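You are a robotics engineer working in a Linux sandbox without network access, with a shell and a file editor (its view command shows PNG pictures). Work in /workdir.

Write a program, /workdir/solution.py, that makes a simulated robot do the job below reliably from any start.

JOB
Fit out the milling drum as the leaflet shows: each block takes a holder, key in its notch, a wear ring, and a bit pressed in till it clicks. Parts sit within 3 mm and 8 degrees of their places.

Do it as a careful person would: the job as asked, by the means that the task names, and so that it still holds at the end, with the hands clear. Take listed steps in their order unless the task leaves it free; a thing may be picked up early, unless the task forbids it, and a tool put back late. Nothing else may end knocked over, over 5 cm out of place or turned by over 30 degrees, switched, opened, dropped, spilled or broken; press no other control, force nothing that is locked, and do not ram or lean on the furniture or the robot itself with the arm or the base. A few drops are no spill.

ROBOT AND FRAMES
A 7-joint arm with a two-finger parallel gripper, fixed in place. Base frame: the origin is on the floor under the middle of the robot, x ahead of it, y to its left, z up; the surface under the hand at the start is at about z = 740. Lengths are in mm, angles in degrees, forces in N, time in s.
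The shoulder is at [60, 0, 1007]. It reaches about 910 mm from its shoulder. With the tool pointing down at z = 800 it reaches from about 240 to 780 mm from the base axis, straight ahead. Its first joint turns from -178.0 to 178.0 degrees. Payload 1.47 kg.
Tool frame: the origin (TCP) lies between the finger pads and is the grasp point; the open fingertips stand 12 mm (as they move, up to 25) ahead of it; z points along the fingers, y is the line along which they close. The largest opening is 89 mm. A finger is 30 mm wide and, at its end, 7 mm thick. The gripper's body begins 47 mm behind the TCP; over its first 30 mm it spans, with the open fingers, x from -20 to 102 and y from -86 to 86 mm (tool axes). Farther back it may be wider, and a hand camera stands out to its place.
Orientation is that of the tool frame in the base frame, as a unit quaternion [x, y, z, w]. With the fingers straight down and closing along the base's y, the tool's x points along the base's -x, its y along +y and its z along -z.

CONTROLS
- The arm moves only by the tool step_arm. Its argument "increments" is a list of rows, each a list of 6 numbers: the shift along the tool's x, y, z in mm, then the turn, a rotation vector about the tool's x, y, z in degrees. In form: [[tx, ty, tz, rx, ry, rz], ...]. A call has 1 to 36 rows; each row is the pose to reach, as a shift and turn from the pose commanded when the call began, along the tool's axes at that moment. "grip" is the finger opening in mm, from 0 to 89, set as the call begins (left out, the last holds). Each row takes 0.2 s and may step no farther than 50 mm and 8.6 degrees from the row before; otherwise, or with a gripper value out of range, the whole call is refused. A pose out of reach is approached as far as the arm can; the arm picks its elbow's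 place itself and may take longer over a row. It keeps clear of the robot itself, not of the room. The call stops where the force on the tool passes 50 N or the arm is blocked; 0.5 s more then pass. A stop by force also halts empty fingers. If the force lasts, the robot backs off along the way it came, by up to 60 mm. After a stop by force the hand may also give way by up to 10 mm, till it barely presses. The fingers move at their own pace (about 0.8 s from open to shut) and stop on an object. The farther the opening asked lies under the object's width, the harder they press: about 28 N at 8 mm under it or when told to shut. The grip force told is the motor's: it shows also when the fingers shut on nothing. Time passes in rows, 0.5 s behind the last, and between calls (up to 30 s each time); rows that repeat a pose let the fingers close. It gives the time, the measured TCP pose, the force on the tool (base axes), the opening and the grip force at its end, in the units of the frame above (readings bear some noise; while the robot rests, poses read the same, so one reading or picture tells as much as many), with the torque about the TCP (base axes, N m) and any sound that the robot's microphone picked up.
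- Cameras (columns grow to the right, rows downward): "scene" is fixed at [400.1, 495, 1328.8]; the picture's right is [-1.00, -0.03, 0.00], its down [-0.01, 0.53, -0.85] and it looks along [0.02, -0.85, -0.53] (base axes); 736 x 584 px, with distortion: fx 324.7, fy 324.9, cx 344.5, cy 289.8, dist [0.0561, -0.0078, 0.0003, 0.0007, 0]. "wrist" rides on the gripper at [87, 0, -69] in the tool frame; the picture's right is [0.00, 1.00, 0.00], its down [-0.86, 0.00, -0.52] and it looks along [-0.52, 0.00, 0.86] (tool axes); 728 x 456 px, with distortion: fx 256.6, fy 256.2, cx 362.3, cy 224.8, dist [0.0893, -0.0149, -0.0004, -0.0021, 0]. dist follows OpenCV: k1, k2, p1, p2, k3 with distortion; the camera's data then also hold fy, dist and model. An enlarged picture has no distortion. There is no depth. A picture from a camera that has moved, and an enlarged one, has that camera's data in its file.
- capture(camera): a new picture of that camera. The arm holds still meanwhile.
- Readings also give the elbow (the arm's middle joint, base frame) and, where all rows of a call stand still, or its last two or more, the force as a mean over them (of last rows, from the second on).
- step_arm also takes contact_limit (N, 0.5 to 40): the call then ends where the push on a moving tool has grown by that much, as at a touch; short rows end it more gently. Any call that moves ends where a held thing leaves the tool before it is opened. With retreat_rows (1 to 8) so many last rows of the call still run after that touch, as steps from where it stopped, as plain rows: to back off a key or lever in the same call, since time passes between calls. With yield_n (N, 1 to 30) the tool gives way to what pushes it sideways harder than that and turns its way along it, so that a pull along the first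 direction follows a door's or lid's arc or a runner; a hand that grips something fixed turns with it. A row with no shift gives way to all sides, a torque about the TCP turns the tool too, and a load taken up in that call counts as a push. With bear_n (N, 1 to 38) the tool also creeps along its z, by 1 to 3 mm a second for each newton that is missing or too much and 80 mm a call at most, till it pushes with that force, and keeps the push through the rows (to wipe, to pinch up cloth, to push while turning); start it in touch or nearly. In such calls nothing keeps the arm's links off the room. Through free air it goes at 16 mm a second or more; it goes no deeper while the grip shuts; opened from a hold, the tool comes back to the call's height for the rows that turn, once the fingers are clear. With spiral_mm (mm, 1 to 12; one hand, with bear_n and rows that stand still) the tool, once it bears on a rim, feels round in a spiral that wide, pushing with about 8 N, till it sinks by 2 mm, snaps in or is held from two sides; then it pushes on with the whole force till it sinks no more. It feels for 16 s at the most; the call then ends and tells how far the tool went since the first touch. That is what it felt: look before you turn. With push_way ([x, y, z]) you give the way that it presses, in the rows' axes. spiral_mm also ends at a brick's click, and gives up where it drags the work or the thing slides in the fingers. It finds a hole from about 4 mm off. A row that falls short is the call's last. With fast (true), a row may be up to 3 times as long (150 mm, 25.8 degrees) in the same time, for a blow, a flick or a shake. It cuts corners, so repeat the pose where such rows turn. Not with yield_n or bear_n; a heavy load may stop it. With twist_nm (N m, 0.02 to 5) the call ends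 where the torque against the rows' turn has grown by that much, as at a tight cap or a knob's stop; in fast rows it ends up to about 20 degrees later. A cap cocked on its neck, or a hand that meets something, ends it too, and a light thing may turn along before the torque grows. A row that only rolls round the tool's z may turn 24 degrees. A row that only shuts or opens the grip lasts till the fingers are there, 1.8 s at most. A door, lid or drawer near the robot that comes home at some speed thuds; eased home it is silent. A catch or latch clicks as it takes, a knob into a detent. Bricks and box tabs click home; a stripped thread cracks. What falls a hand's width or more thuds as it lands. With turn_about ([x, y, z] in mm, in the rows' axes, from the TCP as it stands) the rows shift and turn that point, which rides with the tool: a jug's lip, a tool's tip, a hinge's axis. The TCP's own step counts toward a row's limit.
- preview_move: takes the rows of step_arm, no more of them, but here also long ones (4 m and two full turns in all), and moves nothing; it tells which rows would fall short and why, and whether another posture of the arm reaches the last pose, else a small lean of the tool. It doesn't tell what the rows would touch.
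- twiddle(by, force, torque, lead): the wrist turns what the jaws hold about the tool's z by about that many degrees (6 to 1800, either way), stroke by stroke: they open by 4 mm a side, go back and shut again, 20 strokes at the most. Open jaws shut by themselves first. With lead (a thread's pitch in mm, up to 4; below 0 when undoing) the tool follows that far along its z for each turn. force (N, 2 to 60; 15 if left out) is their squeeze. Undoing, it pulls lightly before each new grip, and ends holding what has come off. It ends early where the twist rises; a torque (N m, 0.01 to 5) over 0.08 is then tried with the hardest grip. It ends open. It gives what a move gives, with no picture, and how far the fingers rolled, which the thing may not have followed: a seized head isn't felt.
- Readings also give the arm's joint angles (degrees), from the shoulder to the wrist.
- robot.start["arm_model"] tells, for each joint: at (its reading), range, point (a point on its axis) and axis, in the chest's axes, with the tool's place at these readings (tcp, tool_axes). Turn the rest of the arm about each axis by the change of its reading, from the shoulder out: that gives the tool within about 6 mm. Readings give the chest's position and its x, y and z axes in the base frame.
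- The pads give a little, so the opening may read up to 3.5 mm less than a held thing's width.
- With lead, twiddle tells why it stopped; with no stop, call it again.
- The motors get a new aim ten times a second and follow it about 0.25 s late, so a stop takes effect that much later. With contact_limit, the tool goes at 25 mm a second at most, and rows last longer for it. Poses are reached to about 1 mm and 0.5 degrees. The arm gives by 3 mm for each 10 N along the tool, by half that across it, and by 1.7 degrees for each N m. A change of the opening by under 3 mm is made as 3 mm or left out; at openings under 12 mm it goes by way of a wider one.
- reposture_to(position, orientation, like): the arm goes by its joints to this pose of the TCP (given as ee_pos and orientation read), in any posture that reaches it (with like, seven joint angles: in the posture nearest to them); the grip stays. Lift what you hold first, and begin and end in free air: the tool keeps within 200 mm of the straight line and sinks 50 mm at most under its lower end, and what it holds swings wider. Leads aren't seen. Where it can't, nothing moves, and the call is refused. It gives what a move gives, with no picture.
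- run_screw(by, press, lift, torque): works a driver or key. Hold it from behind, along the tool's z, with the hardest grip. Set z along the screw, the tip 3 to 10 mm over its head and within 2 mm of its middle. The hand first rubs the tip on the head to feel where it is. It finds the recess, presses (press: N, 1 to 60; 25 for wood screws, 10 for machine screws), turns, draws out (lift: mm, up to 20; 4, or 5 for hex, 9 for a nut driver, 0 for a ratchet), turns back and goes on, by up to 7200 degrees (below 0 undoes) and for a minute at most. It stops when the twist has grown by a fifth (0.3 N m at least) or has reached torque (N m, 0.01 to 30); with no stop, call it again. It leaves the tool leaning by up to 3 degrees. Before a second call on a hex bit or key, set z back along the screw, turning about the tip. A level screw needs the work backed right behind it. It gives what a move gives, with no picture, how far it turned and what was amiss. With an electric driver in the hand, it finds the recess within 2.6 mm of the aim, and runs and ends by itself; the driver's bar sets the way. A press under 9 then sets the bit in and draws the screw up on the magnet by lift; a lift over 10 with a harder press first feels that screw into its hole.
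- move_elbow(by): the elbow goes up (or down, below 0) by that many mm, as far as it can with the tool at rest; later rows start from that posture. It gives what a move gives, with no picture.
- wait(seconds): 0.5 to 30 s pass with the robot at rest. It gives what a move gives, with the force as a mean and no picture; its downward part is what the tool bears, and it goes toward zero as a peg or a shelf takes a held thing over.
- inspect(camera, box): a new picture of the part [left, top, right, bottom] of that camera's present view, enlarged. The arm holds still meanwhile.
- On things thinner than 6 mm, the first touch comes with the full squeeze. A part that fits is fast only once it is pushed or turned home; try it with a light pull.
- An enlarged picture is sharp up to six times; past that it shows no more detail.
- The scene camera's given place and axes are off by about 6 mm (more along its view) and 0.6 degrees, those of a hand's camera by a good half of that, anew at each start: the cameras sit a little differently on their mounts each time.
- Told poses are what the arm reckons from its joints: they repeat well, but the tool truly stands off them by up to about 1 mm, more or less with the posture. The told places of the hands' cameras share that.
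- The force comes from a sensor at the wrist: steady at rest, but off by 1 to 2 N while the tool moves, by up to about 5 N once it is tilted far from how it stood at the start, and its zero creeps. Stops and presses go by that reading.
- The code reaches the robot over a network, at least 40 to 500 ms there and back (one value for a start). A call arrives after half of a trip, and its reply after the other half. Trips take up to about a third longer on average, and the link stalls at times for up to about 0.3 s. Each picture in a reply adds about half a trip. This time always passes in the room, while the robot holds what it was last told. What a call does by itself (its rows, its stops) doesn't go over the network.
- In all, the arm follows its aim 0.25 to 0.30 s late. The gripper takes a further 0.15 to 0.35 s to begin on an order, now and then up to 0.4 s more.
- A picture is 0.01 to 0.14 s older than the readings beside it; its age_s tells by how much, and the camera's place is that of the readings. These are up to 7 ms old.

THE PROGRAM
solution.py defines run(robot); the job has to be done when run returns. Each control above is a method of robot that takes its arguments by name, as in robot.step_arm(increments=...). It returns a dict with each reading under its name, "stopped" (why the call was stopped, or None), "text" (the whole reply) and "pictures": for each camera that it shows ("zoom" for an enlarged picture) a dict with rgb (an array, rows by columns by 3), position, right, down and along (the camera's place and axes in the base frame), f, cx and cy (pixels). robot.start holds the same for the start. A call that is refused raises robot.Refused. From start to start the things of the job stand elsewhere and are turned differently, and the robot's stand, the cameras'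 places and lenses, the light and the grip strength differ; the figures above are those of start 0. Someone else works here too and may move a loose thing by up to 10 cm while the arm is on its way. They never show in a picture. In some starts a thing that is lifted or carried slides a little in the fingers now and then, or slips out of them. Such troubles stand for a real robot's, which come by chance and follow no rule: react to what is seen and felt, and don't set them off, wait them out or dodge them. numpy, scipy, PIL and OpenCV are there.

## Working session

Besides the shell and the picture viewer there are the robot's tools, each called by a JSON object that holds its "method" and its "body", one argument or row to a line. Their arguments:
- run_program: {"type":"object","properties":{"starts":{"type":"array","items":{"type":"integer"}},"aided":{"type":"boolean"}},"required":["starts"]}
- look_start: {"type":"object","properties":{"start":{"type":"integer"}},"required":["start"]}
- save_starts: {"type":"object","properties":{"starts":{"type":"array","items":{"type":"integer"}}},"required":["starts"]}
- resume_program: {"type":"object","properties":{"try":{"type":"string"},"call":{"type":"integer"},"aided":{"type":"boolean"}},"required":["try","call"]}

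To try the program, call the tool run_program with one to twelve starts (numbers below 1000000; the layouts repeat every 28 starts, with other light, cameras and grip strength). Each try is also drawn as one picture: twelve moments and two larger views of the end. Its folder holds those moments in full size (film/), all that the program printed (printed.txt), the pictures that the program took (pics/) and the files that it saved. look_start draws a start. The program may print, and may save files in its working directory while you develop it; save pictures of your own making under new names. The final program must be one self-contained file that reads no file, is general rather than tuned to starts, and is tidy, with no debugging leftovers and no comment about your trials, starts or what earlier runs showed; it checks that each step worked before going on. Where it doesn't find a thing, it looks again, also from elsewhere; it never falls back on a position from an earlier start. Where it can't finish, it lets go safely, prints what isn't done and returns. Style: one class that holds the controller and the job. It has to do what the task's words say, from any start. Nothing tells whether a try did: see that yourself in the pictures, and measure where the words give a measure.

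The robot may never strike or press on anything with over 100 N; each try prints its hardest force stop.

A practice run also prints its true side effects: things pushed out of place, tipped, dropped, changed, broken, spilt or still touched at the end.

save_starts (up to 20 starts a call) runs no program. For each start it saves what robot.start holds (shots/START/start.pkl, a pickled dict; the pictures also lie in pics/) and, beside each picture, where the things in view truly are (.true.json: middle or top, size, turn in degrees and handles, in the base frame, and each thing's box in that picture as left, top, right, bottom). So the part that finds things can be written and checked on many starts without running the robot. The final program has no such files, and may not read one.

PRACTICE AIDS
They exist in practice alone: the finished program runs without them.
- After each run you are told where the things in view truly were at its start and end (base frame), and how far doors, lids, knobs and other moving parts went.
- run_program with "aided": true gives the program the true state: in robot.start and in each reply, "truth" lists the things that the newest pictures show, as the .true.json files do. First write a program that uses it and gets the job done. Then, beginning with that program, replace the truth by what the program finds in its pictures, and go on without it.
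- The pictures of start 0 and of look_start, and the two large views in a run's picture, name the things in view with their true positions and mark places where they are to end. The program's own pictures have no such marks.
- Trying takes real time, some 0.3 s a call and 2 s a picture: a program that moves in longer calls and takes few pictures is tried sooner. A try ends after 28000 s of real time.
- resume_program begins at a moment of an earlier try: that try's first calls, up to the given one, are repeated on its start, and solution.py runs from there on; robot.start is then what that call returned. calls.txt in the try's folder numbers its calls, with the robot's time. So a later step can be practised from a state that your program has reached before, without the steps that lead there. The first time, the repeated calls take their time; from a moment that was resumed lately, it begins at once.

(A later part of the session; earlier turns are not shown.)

```bash
cd /workdir/dev; cat p1_base.py p6_plan.py
```

```text
"""Fits out a milling drum: a holder, a wear ring and a cutter bit for each of its four blocks.

Lengths are in mm, angles in degrees, forces in N. Poses are 4 x 4 matrices in the base frame.
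"""
from contextlib import suppress
from itertools import islice, product
from types import SimpleNamespace

import cv2
import numpy as np
from scipy import ndimage
from scipy.optimize import least_squares
from scipy.spatial import ConvexHull
from scipy.spatial.transform import Rotation

X, Y, Z = np.eye(3)


# ---------------------------------------------------------------- geometry

def unit(v):
    v = np.asarray(v, float)
    return v / (np.linalg.norm(v, axis=-1, keepdims=True) + 1e-12)


def pose(place=(0, 0, 0), turn=(0, 0, 0)):
    """The pose with this place and this rotation vector; either may be a stack."""
    place, turn = np.broadcast_arrays(np.asarray(place, float), np.asarray(turn, float))
    out = np.zeros(place.shape[:-1] + (4, 4))
    rotation = Rotation.from_rotvec(np.radians(turn).reshape(-1, 3))
    out[..., :3, :3] = rotation.as_matrix().reshape(place.shape + (3,))
    out[..., :3, 3] = place
    out[..., 3, 3] = 1
    return out


def spin(axis, angle):
    return pose(turn=np.multiply.outer(angle, axis))


def frame(place, z, x):
    """The pose at this place with this z axis, and its x axis as near as can be to x."""
    z = unit(z)
    y = unit(np.cross(z, x))
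    out = pose(place)
    out[:3, :3] = np.c_[np.cross(y, z), y, z]
    return out


def inverse(T):
    return np.linalg.inv(T)


def apply(T, points):
    return np.asarray(points, float) @ np.swapaxes(T[..., :3, :3], -1, -2) + (
        T[..., None, :3, 3] if T.ndim > 2 else T[:3, 3])


def turn_of(T):
    return Rotation.from_matrix(T[..., :3, :3]).as_rotvec(degrees=True)


def angle(a, b):
    return np.degrees(np.arccos(np.clip((unit(a) * unit(b)).sum(-1), -1, 1)))


def heading(v):
    return np.degrees(np.arctan2(v[..., 1], v[..., 0]))


def level(bearing):
    """The horizontal unit vector with this heading."""
    a = np.radians(bearing)
    return np.stack([np.cos(a), np.sin(a), 0 * a], -1)


def wrap(a):
    return (a + 180) % 360 - 180


def soft(value, edge, width):
    """A smooth step from 0 to 1 as the value passes the edge."""
    return np.clip(0.5 + (value - edge) / (2 * width), 0, 1)


def box(x, y, z):
    return np.array(list(product(x, y, z)), float)


def barrel(*profile):
    """The corners of a convex body of revolution with this (radius, height) profile."""
    return np.vstack([level(np.arange(0, 360, 22.5)) * r + Z * z for r, z in profile])


def solid(corners):
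    """A convex body as its corners, its bounding planes and its bounding sphere."""
    planes = np.unique(ConvexHull(corners).equations.round(4), axis=0)
    middle = (corners.min(0) + corners.max(0)) / 2
    return SimpleNamespace(corners=corners, planes=planes, middle=middle,
                           radius=np.linalg.norm(corners - middle, axis=1).max())


def placed(T, solids):
    back = inverse(T)
    return [SimpleNamespace(corners=apply(T, s.corners), planes=s.planes @ back,
                            middle=apply(T, s.middle), radius=s.radius) for s in solids]


def gap(points, solids, most=30.0):
    """The distance of each point from the nearest solid (below 0 inside), up to `most`."""
    flat = np.ascontiguousarray(points.reshape(-1, 3).T, np.float32)
    out = np.full(flat.shape[1], most, np.float32)
    low, high = flat.min(1), flat.max(1)
    for s in solids:
        a, b = np.float32([s.corners.min(0) - most, s.corners.max(0) + most])
        if (a < high).all() and (b > low).all():
            near = np.flatnonzero(((flat > a[:, None]) & (flat < b[:, None])).all(0))
            planes = np.float32(s.planes)
            out[near] = np.minimum(out[near], (planes[:, :3] @ flat[:, near] + planes[:, 3:]).max(0))
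    return out.reshape(points.shape[:-1])


def first_hit(origin, ways, solids, shrink=0.0):
    """How far rays from the origin along these unit vectors run till they meet a solid."""
    out = np.full(len(ways), np.inf)
    for s in solids:
        to = s.middle - origin
        near = np.flatnonzero(to @ to - (ways @ to) ** 2 < s.radius ** 2)
        if len(near):
            rate = s.planes[:, :3] @ ways[near].T
            rate[np.abs(rate) < 1e-9] = 1e-9
            run = -(s.planes[:, :3] @ origin + s.planes[:, 3] + shrink)[:, None] / rate
            enter = np.where(rate < 0, run, 0).max(0)
            leave = np.where(rate > 0, run, np.inf).min(0)
            out[near] = np.minimum(out[near], np.where(enter < leave, enter, np.inf))
    return out


def skin(corners, pitch):
    """Points on the faces of a six-faced body whose corners are in the order of box()."""
    c = corners.reshape(2, 2, 2, 3)
    steps = [np.linspace(0, 1, int(np.linalg.norm(np.diff(c, axis=k), axis=-1).max() / pitch) + 2)
             for k in range(3)]
    t = np.array(list(product(*steps)))
    t = t[((t == 0) | (t == 1)).any(1)]
    w = np.stack([1 - t, t], -1)
    return np.einsum('ni,nj,nk,ijkd->nd', w[:, 0], w[:, 1], w[:, 2], c)


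def line(a, b, count):
    """Edge points: rows of a place and a tangent."""
    a, b = np.asarray(a, float), np.asarray(b, float)
    t = np.linspace(0.1, 0.9, count)[:, None]
    return np.hstack([a + t * (b - a), np.tile(unit(b - a), (count, 1))])


def circle(radius, centre, count, start=0, end=360):
    a = start + (np.arange(count) + 0.5) / count * (end - start)
    return np.hstack([level(a) * radius + centre, level(a + 90)])


def moved(T, edges):
    return np.hstack([apply(T, edges[:, :3]), edges[:, 3:] @ T[:3, :3].T])


# ---------------------------------------------------------------- the things of the job

BENCH_HEIGHT = 740.0

# The drum's frame lies on the bench under its middle, with x away from the side that the blocks
# lean to. A block's frame lies in the mouth of its bore, with z out of it and x to the notch.
BLOCKS = [pose(place) @ spin(Z, 180) @ spin(Y, lean) for place, lean in (
    ((63.9, -120, 108.1), 16), ((29.9, -40, 121.1), 22),
    ((-5.3, 40, 130.6), 28), ((-41.3, 120, 136.3), 34))]
BLOCK_FACE = np.vstack(
    [line((-29, -28, 0), (-29, 28, 0), 10), circle(14.1, 0, 24, 30, 330)]
    + [line((a, s * b, 0), (c, s * d, 0), count) for s in (1, -1) for a, b, c, d, count in (
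        (-29, 28, 19, 28, 8), (19, 28, 29, 20, 3), (29, 20, 29, 5.6, 3), (14, 5.6, 29, 5.6, 4))])
FACES = np.vstack([moved(block, BLOCK_FACE) for block in BLOCKS])
SHELL = [pose((-78, 0, -216.5)) @ spin(Y, lean) @ pose(300 * Z) for lean in (1, 11, 21, 31)]
DRUM = [solid(corners) for corners in (
    [box((-98.5, 98.5), (-207, 207), (0, 10))]
    + [barrel((11, 10), (9, 19)) + (x, y, 0) for x in (-74, 74) for y in (-190, 190)]
    + [apply(T, box((-26, 26), (-170, 170), (-14, 0))) for T in SHELL]
    + [np.array([(x, y + t, z) for t in (-5, 5) for x, z in ((-85, 10), (85, 10), (85, 25),
                                                             (0, 60), (-85, 70))], float)
       for y in (-140, 140)]
    + [apply(T, [(x, y, z) for y in (-28, 28)
                 for x, z in ((29, 0), (-29, 0), (-30.5, -33), (-17.5, -100), (29, -90))])
       for T in BLOCKS])]

# The bench top reaches this far in the drum's frame; its back strip holds stores.
BENCH_X, BENCH_Y = (-220, 365), (-650, 650)
STORES = [solid(box((365, 800), (-900, 900), (0, 240))), solid(box((500, 800), (-900, 900), (0, 900)))]

# A part's frame lies in its underside with z along its axis; a holder's key is on its x side.
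KEY = np.array([(x, y, z) for y in (-5, 5)
                for x, z in ((12, 23), (27, 23), (27, 60.4), (21.4, 67), (12, 67))], float)
KEY_EDGES = np.vstack(
    [line((a, y, b), (c, y, d), count) for y in (-5, 5) for a, b, c, d, count in (
        (27, 25, 27, 60.4, 8), (27, 60.4, 21.5, 67, 3), (21.5, 36, 21.5, 67, 6), (15, 24, 27, 24, 3))]
    + [line((x, -5, z), (x, 5, z), 3) for x, z in ((27, 60.4), (21.9, 67), (27, 23))])
PROFILES = {
    'holder': [((11.7, 0), (13.7, 2), (13.7, 35)), ((22, 35), (22, 75.5), (20.5, 77)),
               ((13.4, 77), (13.4, 82), (12.4, 83))],
    'ring': [((22, 0), (22, 10))],
    'bit': [((8, 0), (9.7, 2), (9.7, 44)), ((19, 44), (19, 55.5)), ((15, 55.5), (15, 62)),
            ((17.2, 62), (9, 83)), ((8.5, 83), (5, 92), (0.3, 97))]}
RIMS = {
    'holder': ((11.7, 0), (13.7, 2), (22, 35), (22, 75.5), (20.5, 77), (13.4, 82), (10.4, 83)),
    'ring': ((21.8, 10), (14.2, 10)),
    'bit': ((8, 0), (19, 44), (19, 55.5), (17.2, 62), (9, 83))}
MIDDLE = {'holder': 50.0, 'ring': 5.0, 'bit': 55.0}
PARTS = tuple(PROFILES)
FLIPPED = pose(10 * Z, 180 * X)     # a ring is the same either way up

# How high a fitted part's underside lies over its block's face, and how far it has to go from
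# where it begins to enter. A bit's retainer bites over the last stretch, and holds it there.
SEAT = {'holder': -35.0, 'ring': 42.0, 'bit': 8.0}
TRAVEL = {'holder': 35.0, 'ring': 6.0, 'bit': 40.0}
RETAINED = 20.0

# The wooden stands: half width, height and the radius of their four holes.
STANDS = {'holder stand': (70, 36, 15), 'bit stand': (65, 40, 11.2)}
LEAFLET_TOP = np.array([112.0, 0, 265])

SHAPES = {kind: [solid(barrel(*piece)) for piece in pieces] for kind, pieces in PROFILES.items()}
SURFACE = {kind: np.vstack([s.corners for s in solids]) for kind, solids in SHAPES.items()}
SHAPES['key'] = [solid(KEY)]
SHAPES['leaflet'] = [solid(np.array([p + Y * y for y in (-210, 210) for p in (
    0 * X, LEAFLET_TOP, LEAFLET_TOP + 81 * X, 193 * X)]))]
SHAPES.update({kind: [solid(box((-half, half), (-half, half), (0, height)))]
               for kind, (half, height, _) in STANDS.items()})
EDGES = {kind: np.vstack([circle(r, Z * z, int(r) + 8) for r, z in rims])
         for kind, rims in RIMS.items()}
EDGES['leaflet'] = np.vstack([line(-210 * Y, 210 * Y, 40)] + [
    line(Y * y, Y * y + 0.5 * LEAFLET_TOP, 14) for y in (-210, 210)])
EDGES.update({kind: np.vstack([moved(spin(Z, a), np.vstack([
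    line((half, -half, height), (half, half, height), 8), circle(hole, (37, 37, height), 14)]))
    for a in (0, 90, 180, 270)]) for kind, (half, height, hole) in STANDS.items()})

# First guesses for the joints, each with the elbow's swivel; all but the first serve near the base.
POSTURES = ((0, (0, 0, 0, 110, 0, 65, 0)), (90, (80, 20, -70, 160, 35, 40, 0)),
            (-90, (-80, 20, 70, 160, -35, 40, 0)))
WRIST_CAMERA = frame((87, 0, -69.6), (-0.517, 0, 0.856), Y)
ALL_WAYS = np.vstack([(spin(Z, np.linspace(0, 360, count, False)) @ spin(Y, tilt))[:, :3, 2]
                      for tilt, count in ((0, 1), (20, 8), (45, 14), (70, 20), (90, 24), (110, 20),
                                          (135, 14), (160, 8), (180, 1))])
CARRY_HEIGHT = 58.0     # a carried part just clears the stands and what lies on the bench
CLIMB_SPEED = 200.0     # mm a second
SHOVES = np.arange(20, 101, 20)
NO_PLAN = SimpleNamespace(cost=np.inf, thing=None, act=None)
FAINT = 0.3     # if a picture bears out a smaller share of a model's edges, the thing isn't there
SURE = 0.42     # from this share on, a fit is believed
GOOD = 0.56     # from this share on, no other pose is tried
IN_VIEW = 9     # so many of the hand's pieces can show in the wrist camera


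def fingertip(opening):
    """How far the fingertips stand ahead of the TCP at this opening."""
    return np.sqrt(51.7 ** 2 - (opening / 2 - 10) ** 2) - 26.5


def hand_pieces(opening):
    """The hand in the tool frame, as six-faced bodies, each with the pitch to sample it at."""
    y, z = opening / 2, fingertip(opening)
    corner = z - 60 - 20 * (opening / 89) ** 0.7
    link = np.array([(x, *p) for x in (-7, 7) for p in (
        (y + 12, z - 55), (y + 18, z - 42), (y + 38, corner - 14), (y + 51, corner + 3))])
    finger = [(box((-15.5, 15.5), (y, y + 7.5), (z - 40, z)), 4),
              (box((-8.5, 8.5), (y + 7.5, y + 14), (z - 40, z - 8)), 6),
              (box((-14, 14), (y + 2, y + 19), (z - 56, z - 38)), 8), (link, 8)]
    body = box((-25, 25), (-52, 52), (-155, -47))
    body[::2, 0] *= 1.5
    stalk = box((35, 88), (-6, 6), (-128, -112))
    stalk[4:, 2] += 32
    return finger + [(c * (1, -1, 1), pitch) for c, pitch in finger] + [
        (body, 14), (stalk, 14), (box((76, 108), (-15, 15), (-99, -65)), 12),
        (box((-55, -30), (-18, 18), (-121, -80)), 12),
        (box((-42, 42), (-55, 55), (-280, -155)), 25)]


def grips(kind, first_roll=0.0):
    """The ways to hold a part: the tool's poses in the part's frame, their widths and their costs.

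    They come as arrays by style and by roll about the part's axis. A style is a pitch about the
    closing line and a place on the pads; with a pitch above 0 the camera faces the part's foot.
    """
    styles = []
    for pitch in [-8, 8, *range(-60, 61, 15)] if kind == 'ring' else range(-165, 181, 15):
        sine, cosine = abs(np.sin(np.radians(pitch))), np.cos(np.radians(pitch))
        if kind == 'ring':
            # The pads' lowest corners stay just off the bench, so far to one side of the ring's axis.
            asides = {0: (15.5, 7.5, 23.5), 8: (10, 20), 15: (5.5, 13)}.get(
                abs(pitch), [(45 - abs(pitch)) / 5.5])
            places = [(5, np.copysign(1, pitch) * (15.5 - 3.5 * sine - aside * cosine),
                       3.5 * cosine - aside * sine, abs(pitch) / 15 + 0.5 * (k > 0))
                      for k, aside in enumerate(asides)]
        elif kind == 'holder':
            places = [(57.5, 0, 12, 0), (57.5, 6, 8, 0.5), (57.5, -6, 8, 0.5), (66, 0, 7, 0.8),
                      (55, 0, 4, 1.5)]
        else:
            places = [(50, 0, 13, 0), (50, 0, 8, 0.2), (50, 0, 4, 0.7)] + [
                (50, sign * side, 8, 0.2) for sign in (1, -1) for side in (5, 9.5)]
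            if 45 <= abs(pitch) <= 135:
                places += [(24, 0, 7, 2.0), (12, 0, 7, 2.5)]
        styles += [(pitch, *place) for place in places]
    pitch, height, side, reach, cost = np.array(styles).T[..., None]
    rolls = first_roll + np.arange(0, 360, 15)
    centred = pose(height[..., None] * Z) @ spin(Z, rolls) @ spin(Y, 180 - pitch)
    widths = np.where(height < 44, 19.4, 38.0) if kind == 'bit' else np.full(height.shape, 44.0)
    bulge, across = np.zeros(centred.shape[:2]), level(rolls)[:, 1]
    if kind == 'holder':
        # The key may lie under a pad; unless it lies flat on it, the holder is apt to roll.
        x, y, z = np.moveaxis(apply(inverse(centred), KEY_EDGES[:, :3]), -1, 0)
        under = (np.abs(x + side[..., None]) < 16) & (z < reach[..., None] + 0.5)
        bulge = np.maximum(0, (np.abs(y) * under).max(-1) - 22)
        cost = cost + np.minimum(bulge, 1) * np.where(np.abs(across) > 0.99, 1, 4)
    shift = np.stack(np.broadcast_arrays(-side, -np.sign(across) * bulge / 2,
                                         reach - fingertip(widths + bulge)), -1)
    found = centred @ pose(shift), widths + bulge, cost + np.abs(pitch) / 90 + 0 * bulge
    if kind != 'holder':
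        return found
    # A holder also just fits between the fingers end to end.
< truncated lines 325-422 >
...ach where it lies."""
        T = thing.pose if at is None else at
        first_roll = heading(T[2, :3]) if abs(T[2, 2]) < 0.9 else 0
        for between in (0, 5, 10):
            poses, widths, costs = grips(thing.kind, first_roll + between)
            if at is None and self.lying_on(thing, (*ignored, *under)):
                return poses, widths, costs + np.inf
            tools = T @ poses
            costs = costs + self.rate_grips(tools, widths, self.obstacles(thing, *ignored))
            if costs.min() < np.inf:
                break
        return poses, widths, costs + 1.5 * np.abs(tools[..., 2, 1])

    def fittings(self, thing, block, poses, widths):
        """For each of these grips, the cheapest pose of the part in its seat, and its cost."""
        seat = self.seat(thing.kind, block)
        seats = seat @ spin(Z, [0] if thing.kind == 'holder' else np.arange(0, 360, 15))
        short = overhang(thing.kind, poses)
        tools = pose(np.outer(short, seat[:3, 2]))[:, None] @ seats @ poses[:, None]
        costs = self.rate(tools, widths[:, None] + 8, seat[:3, 2], self.obstacles(thing))
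        return seats[costs.argmin(1)], costs.min(1) + np.where(short < RETAINED, short / 6, np.inf)

    def direct_plan(self, thing, block, picks):
        """The cheapest way to take a part and fit it with one grip. There is none for a holder
        whose key stayed hidden: it has to be put into the open first."""
        poses, widths, costs = picks
        if thing.kind == 'holder':
            chosen = np.isfinite(costs) & (thing.keyed or not thing.examined)
        else:
            chosen = np.isfinite(costs) & (np.arange(costs.shape[1]) == costs.argmin(1)[:, None])
        if not chosen.any():
            return NO_PLAN
        seats, more = self.fittings(thing, block, poses[chosen], widths[chosen])
        best = np.argmin(costs[chosen] + more)
        return SimpleNamespace(cost=(costs[chosen] + more)[best], grip=poses[chosen][best],
                               width=widths[chosen][best], goal=seats[best], thing=thing, act='fit')

    def free_spots(self, thing, count=5):
        """Open places on the bench within easy reach, with a cost for each."""
        spots = self.grid(20, [0])[0].reshape(-1, 3).astype(float)
        edge = self.inland(spots)
        room = np.min([gap(spots + Z * z, self.obstacles(thing), 120) for z in (5, 35)], 0)
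        distance = np.linalg.norm((spots - self.shoulder)[:, :2], axis=1)
        costs = ((120 - room) / 25 + np.maximum(0, 150 - edge) / 40 + np.abs(distance - 450) / 120
                 + np.linalg.norm(spots - thing.pose[:3, 3], axis=1) / 400)
        costs[(edge < 70) | (room < 45)] = np.inf
        found = []
        while len(found) < count and np.isfinite(costs.min()):
            found.append((spots[costs.argmin()], costs.min()))
            costs[np.linalg.norm(spots - found[-1][0], axis=1) < 90] = np.inf
        return found

    def rests(self, thing, spot, grip):
        """The poses in which a part held by this grip can be put down there, with their costs."""
        bearings = heading(spot - self.shoulder) + np.arange(0, 360, 30)
        found = [(pose(spot, Z * bearing), 6.0 * (thing.kind == 'bit')) for bearing in bearings]
        if thing.kind != 'ring':
            up = -grip[:3, 2] * (1, 1, 0)
            for bearing in bearings[3:10]:
                T = frame(spot, level(bearing), Z) @ spin(Z, -heading(up)) @ pose(-Z * MIDDLE[thing.kind])
                lowest = apply(T, np.vstack([SURFACE[thing.kind]] + [KEY] * thing.keyed))[:, 2].min()
                found.append((pose(Z * (self.bench - lowest)) @ T, 3.0 * (thing.kind == 'holder')
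                              + angle(level(bearing), self.shoulder - spot) / 90))
        return found

    def regrip_plan(self, thing, block, picks):
        """The cheapest way to put a part down in the open, so that it can be fitted from there."""
        poses, widths, costs = picks
        rolls = costs.argmin(1)
        styles = [k for k in np.argsort(costs.min(1))[:14] if np.isfinite(costs[k].min())]
        options = [SimpleNamespace(cost=costs[k, rolls[k]] + spot_cost + rest_cost, goal=T, thing=thing, act='shift',
                                   grip=poses[k, rolls[k]], width=widths[k, rolls[k]])
                   for spot, spot_cost in self.free_spots(thing) for k in styles
                   for T, rest_cost in self.rests(thing, spot, poses[k, rolls[k]])]
        if options:
            tools = np.array([o.goal @ o.grip for o in options])
            more = self.rate_grips(tools, [o.width for o in options], self.obstacles(thing))
            for option, cost in zip(options, more):
                option.cost += cost
        best = []
        for option in sorted(options, key=lambda o: o.cost):
            if len(best) < 4 and np.isfinite(option.cost) and all(
                    np.abs(o.goal - option.goal)[:3, 2:].max() > 0.1 for o in best):
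                best.append(option)
        for option in best if block is not None else ():
            option.cost += min(15, self.direct_plan(thing, block, self.picks(thing, option.goal)).cost)
        return min(best, key=lambda o: o.cost, default=NO_PLAN)

    def put_down_plan(self):
        """The cheapest way to be rid of the held part, as it now sits in the fingers."""
        thing = self.held
        thing.pose = self.tool @ thing.in_hand
        grip = inverse(thing.in_hand)[None, None]
        return self.regrip_plan(thing, None, (grip, np.full((1, 1), self.opening), np.zeros((1, 1))))

    def hooks(self, ring):
        """The poses in which a corner of the shut fingers dips 6 mm into a ring's hole."""
        turns = np.array([spin(level(bearing), tilt) @ spin(Z, roll) @ spin(Y, 180) for tilt, bearing, roll
                          in product((18, 28, 40), range(0, 360, 30), range(0, 360, 30))])
        tips = apply(turns, skin(box((-15.5, 15.5), (-7.5, 7.5), fingertip(0) - np.array([12, 0])), 1.5))
        lowest = tips[..., 2].min(1, keepdims=True)
        dipped = np.where((tips[..., 2] < lowest + 6)[..., None], tips[..., :2], np.nan)
        centre = (np.nanmin(dipped, 1) + np.nanmax(dipped, 1)) / 2
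        fits = np.nanmax(np.linalg.norm(dipped - centre[:, None], axis=2), 1) < 12.5
        return (pose(self.middle(ring) - Z - np.c_[centre, lowest]) @ turns)[fits]

    def rolling(self, bit):
        """The ways to roll a lying bit aside, with an edge of the shut fingertips on its collar."""
        top, side = apply(bit.pose, 50 * Z) + 21 * Z, unit(np.cross(Z, bit.pose[:3, 2]))
        leans = np.arange(-40, 41, 10)
        local = spin(Z, [[0], [180]]) @ spin(X, leans) @ pose(
            -7.5 * np.outer(np.sign(leans), Y) - Z * fingertip(0))
        return [SimpleNamespace(act='roll', tools=frame(top - lead * way, -Z, way) @ local.reshape(-1, 4, 4),
                                ways=[way], lengths=[lead + 12], strokes=[2 * lead + 24], unsure=0)
                for way in (side, -side) for lead in (12, 6, 0)]

    def pushing(self, thing):
        """The ways to push a lying part with the shut fingers, lengthwise or sideways."""
        T, is_bit = thing.pose, thing.kind == 'bit'
        radius, shank = PROFILES[thing.kind][0][-1]
        length, axis = PROFILES[thing.kind][-1][-1][1], unit(T[:3, 2] * (1, 1, 0))
        own = placed(T, SHAPES[thing.kind] + SHAPES['key'] * thing.keyed)
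        fingers = np.vstack([skin(c, 6) for c, _ in hand_pieces(0)[:8:4]])
        leans = np.arange(-36, 37, 12)
        aside, roll, *lean = np.array(list(product((-6, 0, 6), range(0, 360, 30), leans, leans))).T
        local = (pose(np.outer(aside, Y), np.c_[lean[0], lean[1], 0 * roll]) @ spin(Z, roll)
                 @ pose(-Z * fingertip(0)))
        backs, out = np.arange(10, 70, 4), (T[:3, 3] - self.shoulder) * (1, 1, 0)
        down = unit(out) * np.clip((np.linalg.norm(out) - 650) / 200, 0, 1) - Z
        # Where along the part, how far over its axis, at what angle to it, and how unsure that is.
        touches = [(0, -6, 0, 0), (shank, radius + 2.5, 0, 1), (length, -4, 180, 6 * is_bit)] + [
            (along, up, turn, unsure + 3 * is_bit) for turn in (90, -90)
            for along, up, unsure in ((50, -10, 2), (10, -5, 4), (length - 8, -4, 4))]
        found = []
        for along, up, turn, unsure in touches:
            spot, way = apply(T, Z * along) + Z * up, level(heading(axis) + turn)
            tools = frame(spot, down, way) @ local
            tools = pose(np.outer(spot[2] - apply(tools, fingers)[..., 2].min(1), Z)) @ tools
            fine = self.room(pose(-14 * way) @ tools, self.hand_points(0, 3), self.obstacles(thing), 5) > -2
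            if fine.any():
                path = pose(-np.outer(backs, way))[:, None] @ tools[fine]
                clear = gap(apply(path, fingers), own, 5).min(-1) > 4
                starts = path[clear.argmax(0), np.arange(fine.sum())]
                bites = gap(apply(pose(15 * way) @ starts, fingers), own, 5).min(-1) < -3
                costs = (unsure + np.abs(aside) / 10 + 1.5 * (roll % 90 > 0))[fine]
                spread = np.array([-1, 0, 1]) * (15 if turn % 180 else 5)
                found.append(SimpleNamespace(
                    act='shove', tools=starts, ways=level(heading(way) + spread), lengths=SHOVES,
                    strokes=SHOVES + 5, unsure=np.where(bites, costs, np.inf)))
        return found

    def nudges(self, thing):
        """The ways to move a ring or a lying part without gripping it. Each has poses of the shut
        fingers, directions, how far part and fingers go, and a cost for how unsure the outcome is."""
        lying = abs(thing.pose[2, 2]) < 0.8
        if self.lying_on(thing) or lying == (thing.kind == 'ring'):
            return []
        if thing.kind == 'ring':
            return [SimpleNamespace(act='shove', tools=self.hooks(thing), ways=level(np.arange(0, 360, 20)),
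                                    lengths=SHOVES, strokes=SHOVES + 5, unsure=0)]
        rolls = thing.kind == 'bit' and abs(thing.pose[2, 2]) < 0.2
        return self.pushing(thing) + (self.rolling(thing) if rolls else [])

    def tightness(self, spot, solids):
        """How hemmed in or out of the way this spot is for the hand."""
        reach = np.linalg.norm((spot - self.shoulder)[:2])
        return ((90 - gap(spot + np.outer((0, 40, 80), Z), solids, 90)).mean() / 12
                + max(0, reach - 700, 300 - reach) / 30)

    def shove_plan(self, thing):
        """The cheapest way to shove or roll a part out of a tight spot."""
        T, solids = thing.pose, self.obstacles(thing)
        body = apply(T, np.vstack([SURFACE[thing.kind], EDGES[thing.kind][:, :3]]))
        hand, options = self.hand_points(0, 2), []
        for nudge in self.nudges(thing):
            first = (self.rate(nudge.tools, 0, Z, solids if thing.kind == 'ring' else self.obstacles())
                     + angle(nudge.tools[:, :3, 2], -Z) / 30 + nudge.unsure)
            few = [k for k in np.argsort(first)[:150] if first[k] < np.inf]
            tools, first = nudge.tools[few], first[few]
            for way in nudge.ways if few else ():
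                least = 10
                for length, stroke in zip(nudge.lengths, nudge.strokes):
                    path = pose(np.outer((stroke - 12, stroke), way))[:, None] @ tools
                    least = np.minimum(least, self.room(path, hand, solids, 10).min(0))
                    room = gap(body + np.linspace(0, length, 12)[:, None, None] * way, solids, 10).min(1)
                    spot = self.middle(thing) + way * length
                    outward = way @ self.drum[:3, 0] < 0.2
                    if (least.max() < 1 or room.min() < min(room[0], 0) - 2
                            or self.inland(spot) < 45 + 25 * np.min(nudge.unsure) * outward):
                        break
                    costs = first + np.where(least > 1, (10 - least) / 5, np.inf)
                    top = np.argsort(costs)[:12]
                    costs = costs[top] + self.rate(path[-1, top], 0, Z, solids) / 2
                    options.append(SimpleNamespace(
                        cost=costs.min() + length / 45 + self.tightness(spot, solids), thing=thing,
                        act=nudge.act, way=way, length=length, stroke=stroke,
                        grip=inverse(T) @ tools[top[costs.argmin()]]))
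        best, at_present = NO_PLAN, self.tightness(self.middle(thing), solids)
        for option in sorted(options, key=lambda o: o.cost)[:40]:
            if option.cost < best.cost:
                shift = option.way * option.length
                easier = self.tightness(self.middle(thing) + shift, solids) < at_present - 0.3
                option.cost += min(12 if easier else np.inf, self.picks(thing, pose(shift) @ T)[2].min())
                best = min(best, option, key=lambda o: o.cost)
        return best

    def clearing_plan(self, thing, *waiting):
        """A plan that takes a loose part away from one that it keeps the fingers from."""
        def distance(other):
            return gap(apply(thing.pose, SURFACE[thing.kind]),
                       placed(other.pose, SHAPES[other.kind]), 90).min()

        near = sorted((t for t in self.loose(*PARTS) if distance(t) < 80
                       and not any(t is other for other in (thing, *waiting))), key=distance)
        blocking = self.lying_on(thing, waiting) or [
            t for t in near if np.isfinite(self.picks(thing, ignored=[t])[2]).any()] or near
        for other in blocking:
            plan = self.regrip_plan(other, None, self.picks(other, under=(thing, *waiting)))
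            if plan.cost == np.inf:
                plan = self.shove_plan(other)
            if plan.cost == np.inf and len(waiting) < 2:
                plan = self.clearing_plan(other, thing, *waiting)
            if plan.cost < np.inf:
                return plan
        return NO_PLAN

    def choose(self, kind, block):
        """The next thing to do so that this block gets a part of this kind."""
        parts = sorted(self.loose(kind), key=lambda t: (
            not t.examined, np.linalg.norm(t.pose[:3, 3] - self.seat(kind, block)[:3, 3])))
        picks, plans = [], []
        for thing in parts:
            picks.append(self.picks(thing))
            plans.append(self.direct_plan(thing, block, picks[-1]))
            if plans[-1].cost < 2.5 + thing.examined:
                return plans[-1]
        if cheapest(plans).cost > 7:
            plans += [self.regrip_plan(thing, block, p) for thing, p in zip(parts, picks)]
        if cheapest(plans).cost == np.inf:
            plans = [planner(thing) for planner in (self.shove_plan, self.clearing_plan) for thing in parts]
        if cheapest(plans).cost < np.inf:
            return cheapest(plans)
        if parts[-1].examined:
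            raise Lost(f'found no way to take a {kind}', parts[0])
        return SimpleNamespace(act='look', thing=parts[-1])
```

```bash
cd /workdir/dev; sed -n 320,353p p1_base.py; sed -n 1,70p p6_plan.py; cat p2_arm.py
```

```text
                                         reach - fingertip(widths + bulge)), -1)
    found = centred @ pose(shift), widths + bulge, cost + np.abs(pitch) / 90 + 0 * bulge
    if kind != 'holder':
        return found
    # A holder also just fits between the fingers end to end.
    endwise = (pose(41.5 * Z) @ spin(Z, rolls) @ spin(Y, 90) @ spin(Z, [[90], [-90]])
               @ pose(Z * (8 - fingertip(83))))
    return tuple(map(np.vstack, zip(found, (endwise, np.full((2, 24), 83.0), np.full((2, 24), 6.0)))))


def overhang(kind, grip):
    """How far short of its seat a part is when the pads of this grip come down on the ring."""
    if kind != 'bit':
        return np.zeros(grip.shape[:-2])
    pad = apply(grip, skin(box((-15.5, 15.5), (0, 0.1), fingertip(38) - np.array([40, 0])), 2))
    over_ring = np.hypot(pad[..., 0], pad[..., 1]) < 13
    return np.maximum(0, 44.5 - np.where(over_ring, pad[..., 2], np.inf).min(-1))


def on_the_way_in(kind):
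    """Poses of a part along its way into its seat, in the seat's frame."""
    return pose(np.outer(np.arange(0, TRAVEL[kind], 4), Z))


def ways_out(tools):
    """Two ways along which the fingers slide off a part: the most upward one, and straight back."""
    closing = tools[..., :3, 1]
    return np.array([unit(Z - closing * closing[..., 2:]), -tools[..., :3, 2]])


def cheapest(plans):
    """The plan to prefer: a cheap one, that fits the part at once, of a part already looked at."""
    return min((plan for plan in plans if plan.cost < np.inf), default=NO_PLAN,
               key=lambda plan: plan.cost + 2 * (plan.act == 'shift') - 2 * plan.thing.examined)

    # ------------------------------------------------------------ planning

    def seat(self, kind, block):
        return self.drum @ BLOCKS[block] @ pose(Z * SEAT[kind])

    def rate(self, tools, openings, ways, solids, depth=55.0):
        """What it costs to bring the hand to each of these poses from `depth` mm along its way;
        infinite where the arm can't get there or the hand has no room."""
        shape = tools.shape[:-2]
        ways = np.broadcast_to(ways, shape + (3,)).reshape(-1, 3)
        openings = np.broadcast_to(openings, shape).ravel().round()
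        tools = tools.reshape(-1, 4, 4)
        corners = np.vstack([c for c, _ in hand_pieces(openings.max())])
        live = np.flatnonzero((tools[:, 2, 2] < -0.2)
                              & (apply(tools, corners)[..., 2].min(1) > self.bench - 3))
        costs = np.full(len(tools), np.inf)
        if len(live):
            joints, strain = self.postures(tools[live])
            costs[live] = strain + self.postures(pose(depth * ways[live]) @ tools[live], joints)[1]
            elbow, wrist = np.moveaxis(self.forward(joints)[1][:, [3, 5], None], 1, 0)
            forearm = wrist + np.linspace(0, 1, 8)[:, None] * (elbow - wrist)
            room = gap(forearm, solids, 70).min(1)
            costs[live] += np.where(room < 52, np.inf, (70 - room) / 4)
        for opening in np.unique(openings):
            points = self.hand_points(opening)
            body = points[:, 2] < -35
            for back in (0, 0.2 * depth, 0.55 * depth, depth):
                live = np.flatnonzero(np.isfinite(costs) & (openings == opening))
                if len(live):
                    world = apply(pose(back * ways[live]) @ tools[live], points)
                    room = gap(world, solids, 16)
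                    fingers = room[:, ~body].min(1)
                    rest = np.minimum(room, world[..., 2] - self.bench)[:, body].min(1)
                    blocked = (fingers < 0.5) | (rest < 2) | (world[..., 2].min(1) < self.bench + 0.9)
                    room = np.maximum(0, np.minimum(fingers, rest - 6))
                    costs[live] += np.where(blocked, np.inf, 0.8 / (1 + room / 2) ** 1.5
                                            + 0.7 * np.maximum(0, 6.5 - rest))
        for failed in self.mishaps:
            costs += 3 * ((np.linalg.norm(tools[:, :3, 3] - failed[:3, 3], axis=1) < 15)
                          & (angle(tools[:, :3, 2], failed[:3, 2]) < 20)
                          & (np.abs(tools[:, :3, 1] @ failed[:3, 1]) > 0.93))
        return costs.reshape(shape)

    def rate_grips(self, tools, widths, solids):
        """What it costs to bring the opened hand to each of these poses, by either way."""
        upward, backward = ways_out(tools)
        openings = np.broadcast_to(widths, tools.shape[:-2]) + 8
        costs = self.rate(tools, openings, upward, solids)
        other = np.isinf(costs) & (angle(upward, backward) > 10)
        if other.any():
            costs[other] = 1 + self.rate(tools[other], openings[other], backward[other], solids)
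        return costs

    def way_out(self, tool, width, solids):
        """The better way for the opened hand to come to this pose or to leave it."""
        ways = ways_out(tool)
        return ways[np.argmin(self.rate(np.array([tool, tool]), width + 8, ways, solids) + (0, 1))]

    def lying_on(self, thing, ignored=()):
        """The loose parts that weigh this one down."""
        body = apply(thing.pose, np.vstack([SURFACE[thing.kind], EDGES[thing.kind][:, :3]]))
        above = body + np.multiply.outer([8, 16, 28], Z)[:, None]
        return [t for t in self.loose('holder', 'bit', thing.kind)
                if not any(t is other for other in (thing, *ignored))
                and gap(above, placed(t.pose, SHAPES[t.kind])).min() < -3]

    def picks(self, thing, at=None, ignored=(), under=()):
        """The grips on a part, with what it costs to take it by each where it lies."""
        T = thing.pose if at is None else at


class Trouble(Exception):
    """A step didn't work out."""


class Lost(Trouble):
    """A step didn't work out, and a part has to be looked for again."""

    def __init__(self, why, thing):
        super().__init__(why)
        self.thing = thing


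class DrumFitter:
    """The controller and the job."""

    def __init__(self, robot):
        self.robot = robot
        self.held = None                # the part in the fingers
        self.sounds = []
        self.read(robot.start)
        self.chest = pose(robot.start['chest position'])
        self.chest[:3, :3] = np.transpose(robot.start['chest axes'])
        self.arm = {key: np.array(value, float) for key, value in robot.start['arm_model'].items()}
        self.shoulder = apply(self.chest, self.arm['point'][1])
        self.lens = robot.start['pictures']['wrist']
        self.mount = np.eye(4)          # the wrist camera's true pose in its told pose
        self.wood = None                # the bench's colour in the wrist camera
        self.bench = BENCH_HEIGHT
        self.drum = None
        self.things = []
        self.mishaps = []               # tool poses at which something went wrong
        self.refuted = {kind: [] for kind in PARTS}     # spots where a close look found no part
        self.setbacks = {kind: np.zeros(len(BLOCKS)) for kind in PARTS}
        self.sound_up_to = None         # the last stage after which the drum was looked over

    # ------------------------------------------------------------ the arm

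    def read(self, reply):
        self.reply = reply
        self.tool = pose(reply['ee_pos'],
                         Rotation.from_quat(reply['orientation']).as_rotvec(degrees=True))
        self.joints = np.array(reply['joint angles'], float)
        self.opening = reply['gripper_width']
        self.sounds.append(str(reply.get('heard', '')))
        if self.held is not None and (self.opening < 6 or 'left the' in str(reply.get('stopped'))):
            self.feel_for_part()
        return reply

    def feel_for_part(self):
        """After a slip, finds out whether the part is gone or still hangs in the fingers."""
        thing, self.held = self.held, None
        thing.pose = self.tool @ thing.in_hand
        if self.opening >= 6:
            self.set_grip(0)
        if self.opening < 6:
            raise Lost(f'the {thing.kind} slipped out of the fingers', thing)
        thing.in_hand, self.held = pose(20 * Z) @ thing.in_hand, thing
        raise Trouble(f'the {thing.kind} slipped to the fingertips')

    def forward(self, joints):
        """For a stack of joint angles: the tool's poses, and the joints' points and axes."""
        arm = self.arm
        T = np.tile(self.chest, (len(joints), 1, 1))
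        points, axes = [], []
        for point, axis, turned in zip(arm['point'], unit(arm['axis']), (joints - arm['at']).T):
            points.append(T[:, :3, :3] @ point + T[:, :3, 3])
            axes.append(T[:, :3, :3] @ axis)
            step = spin(axis, turned)
            step[:, :3, 3] = point - step[:, :3, :3] @ point
            T = T @ step
        tool = frame(arm['tcp'], arm['tool_axes'][2], arm['tool_axes'][0])
        return T @ tool, np.stack(points, 1), np.stack(axes, 1)

    def solve(self, poses, q, swivel):
        """Joint angles near q for a stack of poses, with the elbow swung so many mm to the left,
        and the strain of each: 0 if easy, more near the arm's limits, infinite if out of reach."""
        left = unit(np.cross(Z, poses[:, :3, 3] - 247 * poses[:, :3, 2] - self.shoulder))
        for _ in range(20):
            T, points, axes = self.forward(q)
            aside = swivel - ((points[:, 3] - self.shoulder) * left).sum(1)
            miss = np.c_[poses[:, :3, 3] - T[:, :3, 3], 4 * turn_of(poses @ inverse(T)), 0.1 * aside]
            swing = np.radians(np.cross(axes, points[:, 3:4] - points)) @ left[..., None]
            swing[:, 3:] = 0
            J = np.concatenate([np.radians(np.cross(axes, T[:, None, :3, 3] - points)), 4 * axes,
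                                0.1 * swing], 2)
            step = (J @ np.linalg.solve(J.transpose(0, 2, 1) @ J + 0.03 * np.eye(7),
                                        miss[..., None]))[..., 0]
            q = q + step * np.minimum(1, 25 / (np.abs(step).max(1, keepdims=True) + 1e-9))
            q[:, 3] = np.clip(q[:, 3], 26, 179)
        q = wrap(q)
        strain = (np.maximum(0, 55 - q[:, 3]) / 25 + np.maximum(0, q[:, 3] - 145) / 20
                  + np.maximum(0, 25 - q[:, 5]) / 25 + np.maximum(0, q[:, 5] - 130) / 30
                  + np.maximum(0, np.abs(q[:, 4]) - 90) / 50
                  + np.maximum(0, np.abs(q[:, 6]) - 120) / 60 + np.abs(swivel) / 90
                  + np.maximum(0, np.abs(q[:, 1]) - 15) * (q[:, 3] > 140) / 20)
        low, high = self.arm['range'].T
        fine = ((np.linalg.norm(miss[:, :6], axis=1) < 1)
                & (q > low + 6).all(1) & (q < high - 6).all(1))
        return q, np.where(fine, strain, np.inf)

    def postures(self, poses, like=None):
        """The easiest joint angles for a stack of poses (or those near `like`), and their strain."""
        if like is not None:
            q = np.broadcast_to(like, (len(poses), 7))
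            T, points, _ = self.forward(q)
            left = unit(np.cross(Z, T[:, :3, 3] - 247 * T[:, :3, 2] - self.shoulder))
            return self.solve(poses, q, ((points[:, 3] - self.shoulder) * left).sum(1))
        wrist = poses[:, :3, 3] - 247 * poses[:, :3, 2] - self.shoulder
        joints, strain = np.zeros((len(poses), 7)), np.full(len(poses), np.inf)
        todo = np.arange(len(poses))
        for swivel, seed in POSTURES:
            q = np.tile(np.array(seed, float), (len(todo), 1))
            q[:, 0] += heading(wrist[todo])
            twist = inverse(self.forward(q)[0]) @ poses[todo]
            q[:, 6] = np.degrees(np.arctan2(twist[:, 1, 0] - twist[:, 0, 1],
                                            twist[:, 0, 0] + twist[:, 1, 1]))
            q, cost = self.solve(poses[todo], q, swivel)
            better = (cost < strain[todo]) | (swivel == 0)
            joints[todo[better]], strain[todo[better]] = q[better], cost[better]
            todo = np.flatnonzero((strain > 1.2) & (np.linalg.norm(wrist, axis=1) < 380))
            if not len(todo):
                break
        return joints, strain

    def follow(self, poses, pace=45.0, **options):
        """Moves the tool through these poses; returns why it was stopped, or None."""
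        path, last = [], self.tool
        for T in poses:
            shift, turn = T[:3, 3] - last[:3, 3], turn_of(inverse(last) @ T)
            count = int(max(np.linalg.norm(shift) / pace, np.linalg.norm(turn) / 7.5)) + 1
            path += [pose(shift * t) @ last @ pose(turn=turn * t)
                     for t in np.arange(1, count + 1) / count]
            last = T
        start = self.tool
        for k in range(0, len(path), 36):
            steps = inverse(start) @ np.array(path[k:k + 36])
            rows = np.hstack([steps[:, :3, 3], turn_of(steps)])
            if self.read(self.robot.step_arm(increments=rows.tolist(), **options))['stopped']:
                return self.reply['stopped']
            start = path[k:k + 36][-1]
        return None

    def offset(self, T):
        """How far the tool is from this pose, with a degree counted as 2 mm."""
        miss = inverse(self.tool) @ T
        return max(np.linalg.norm(miss[:3, 3]), 2 * np.linalg.norm(turn_of(miss)))

        self.read(self.robot.step_arm(increments=[[0.0] * 6], grip=float(np.clip(opening, 0, 89))))
```

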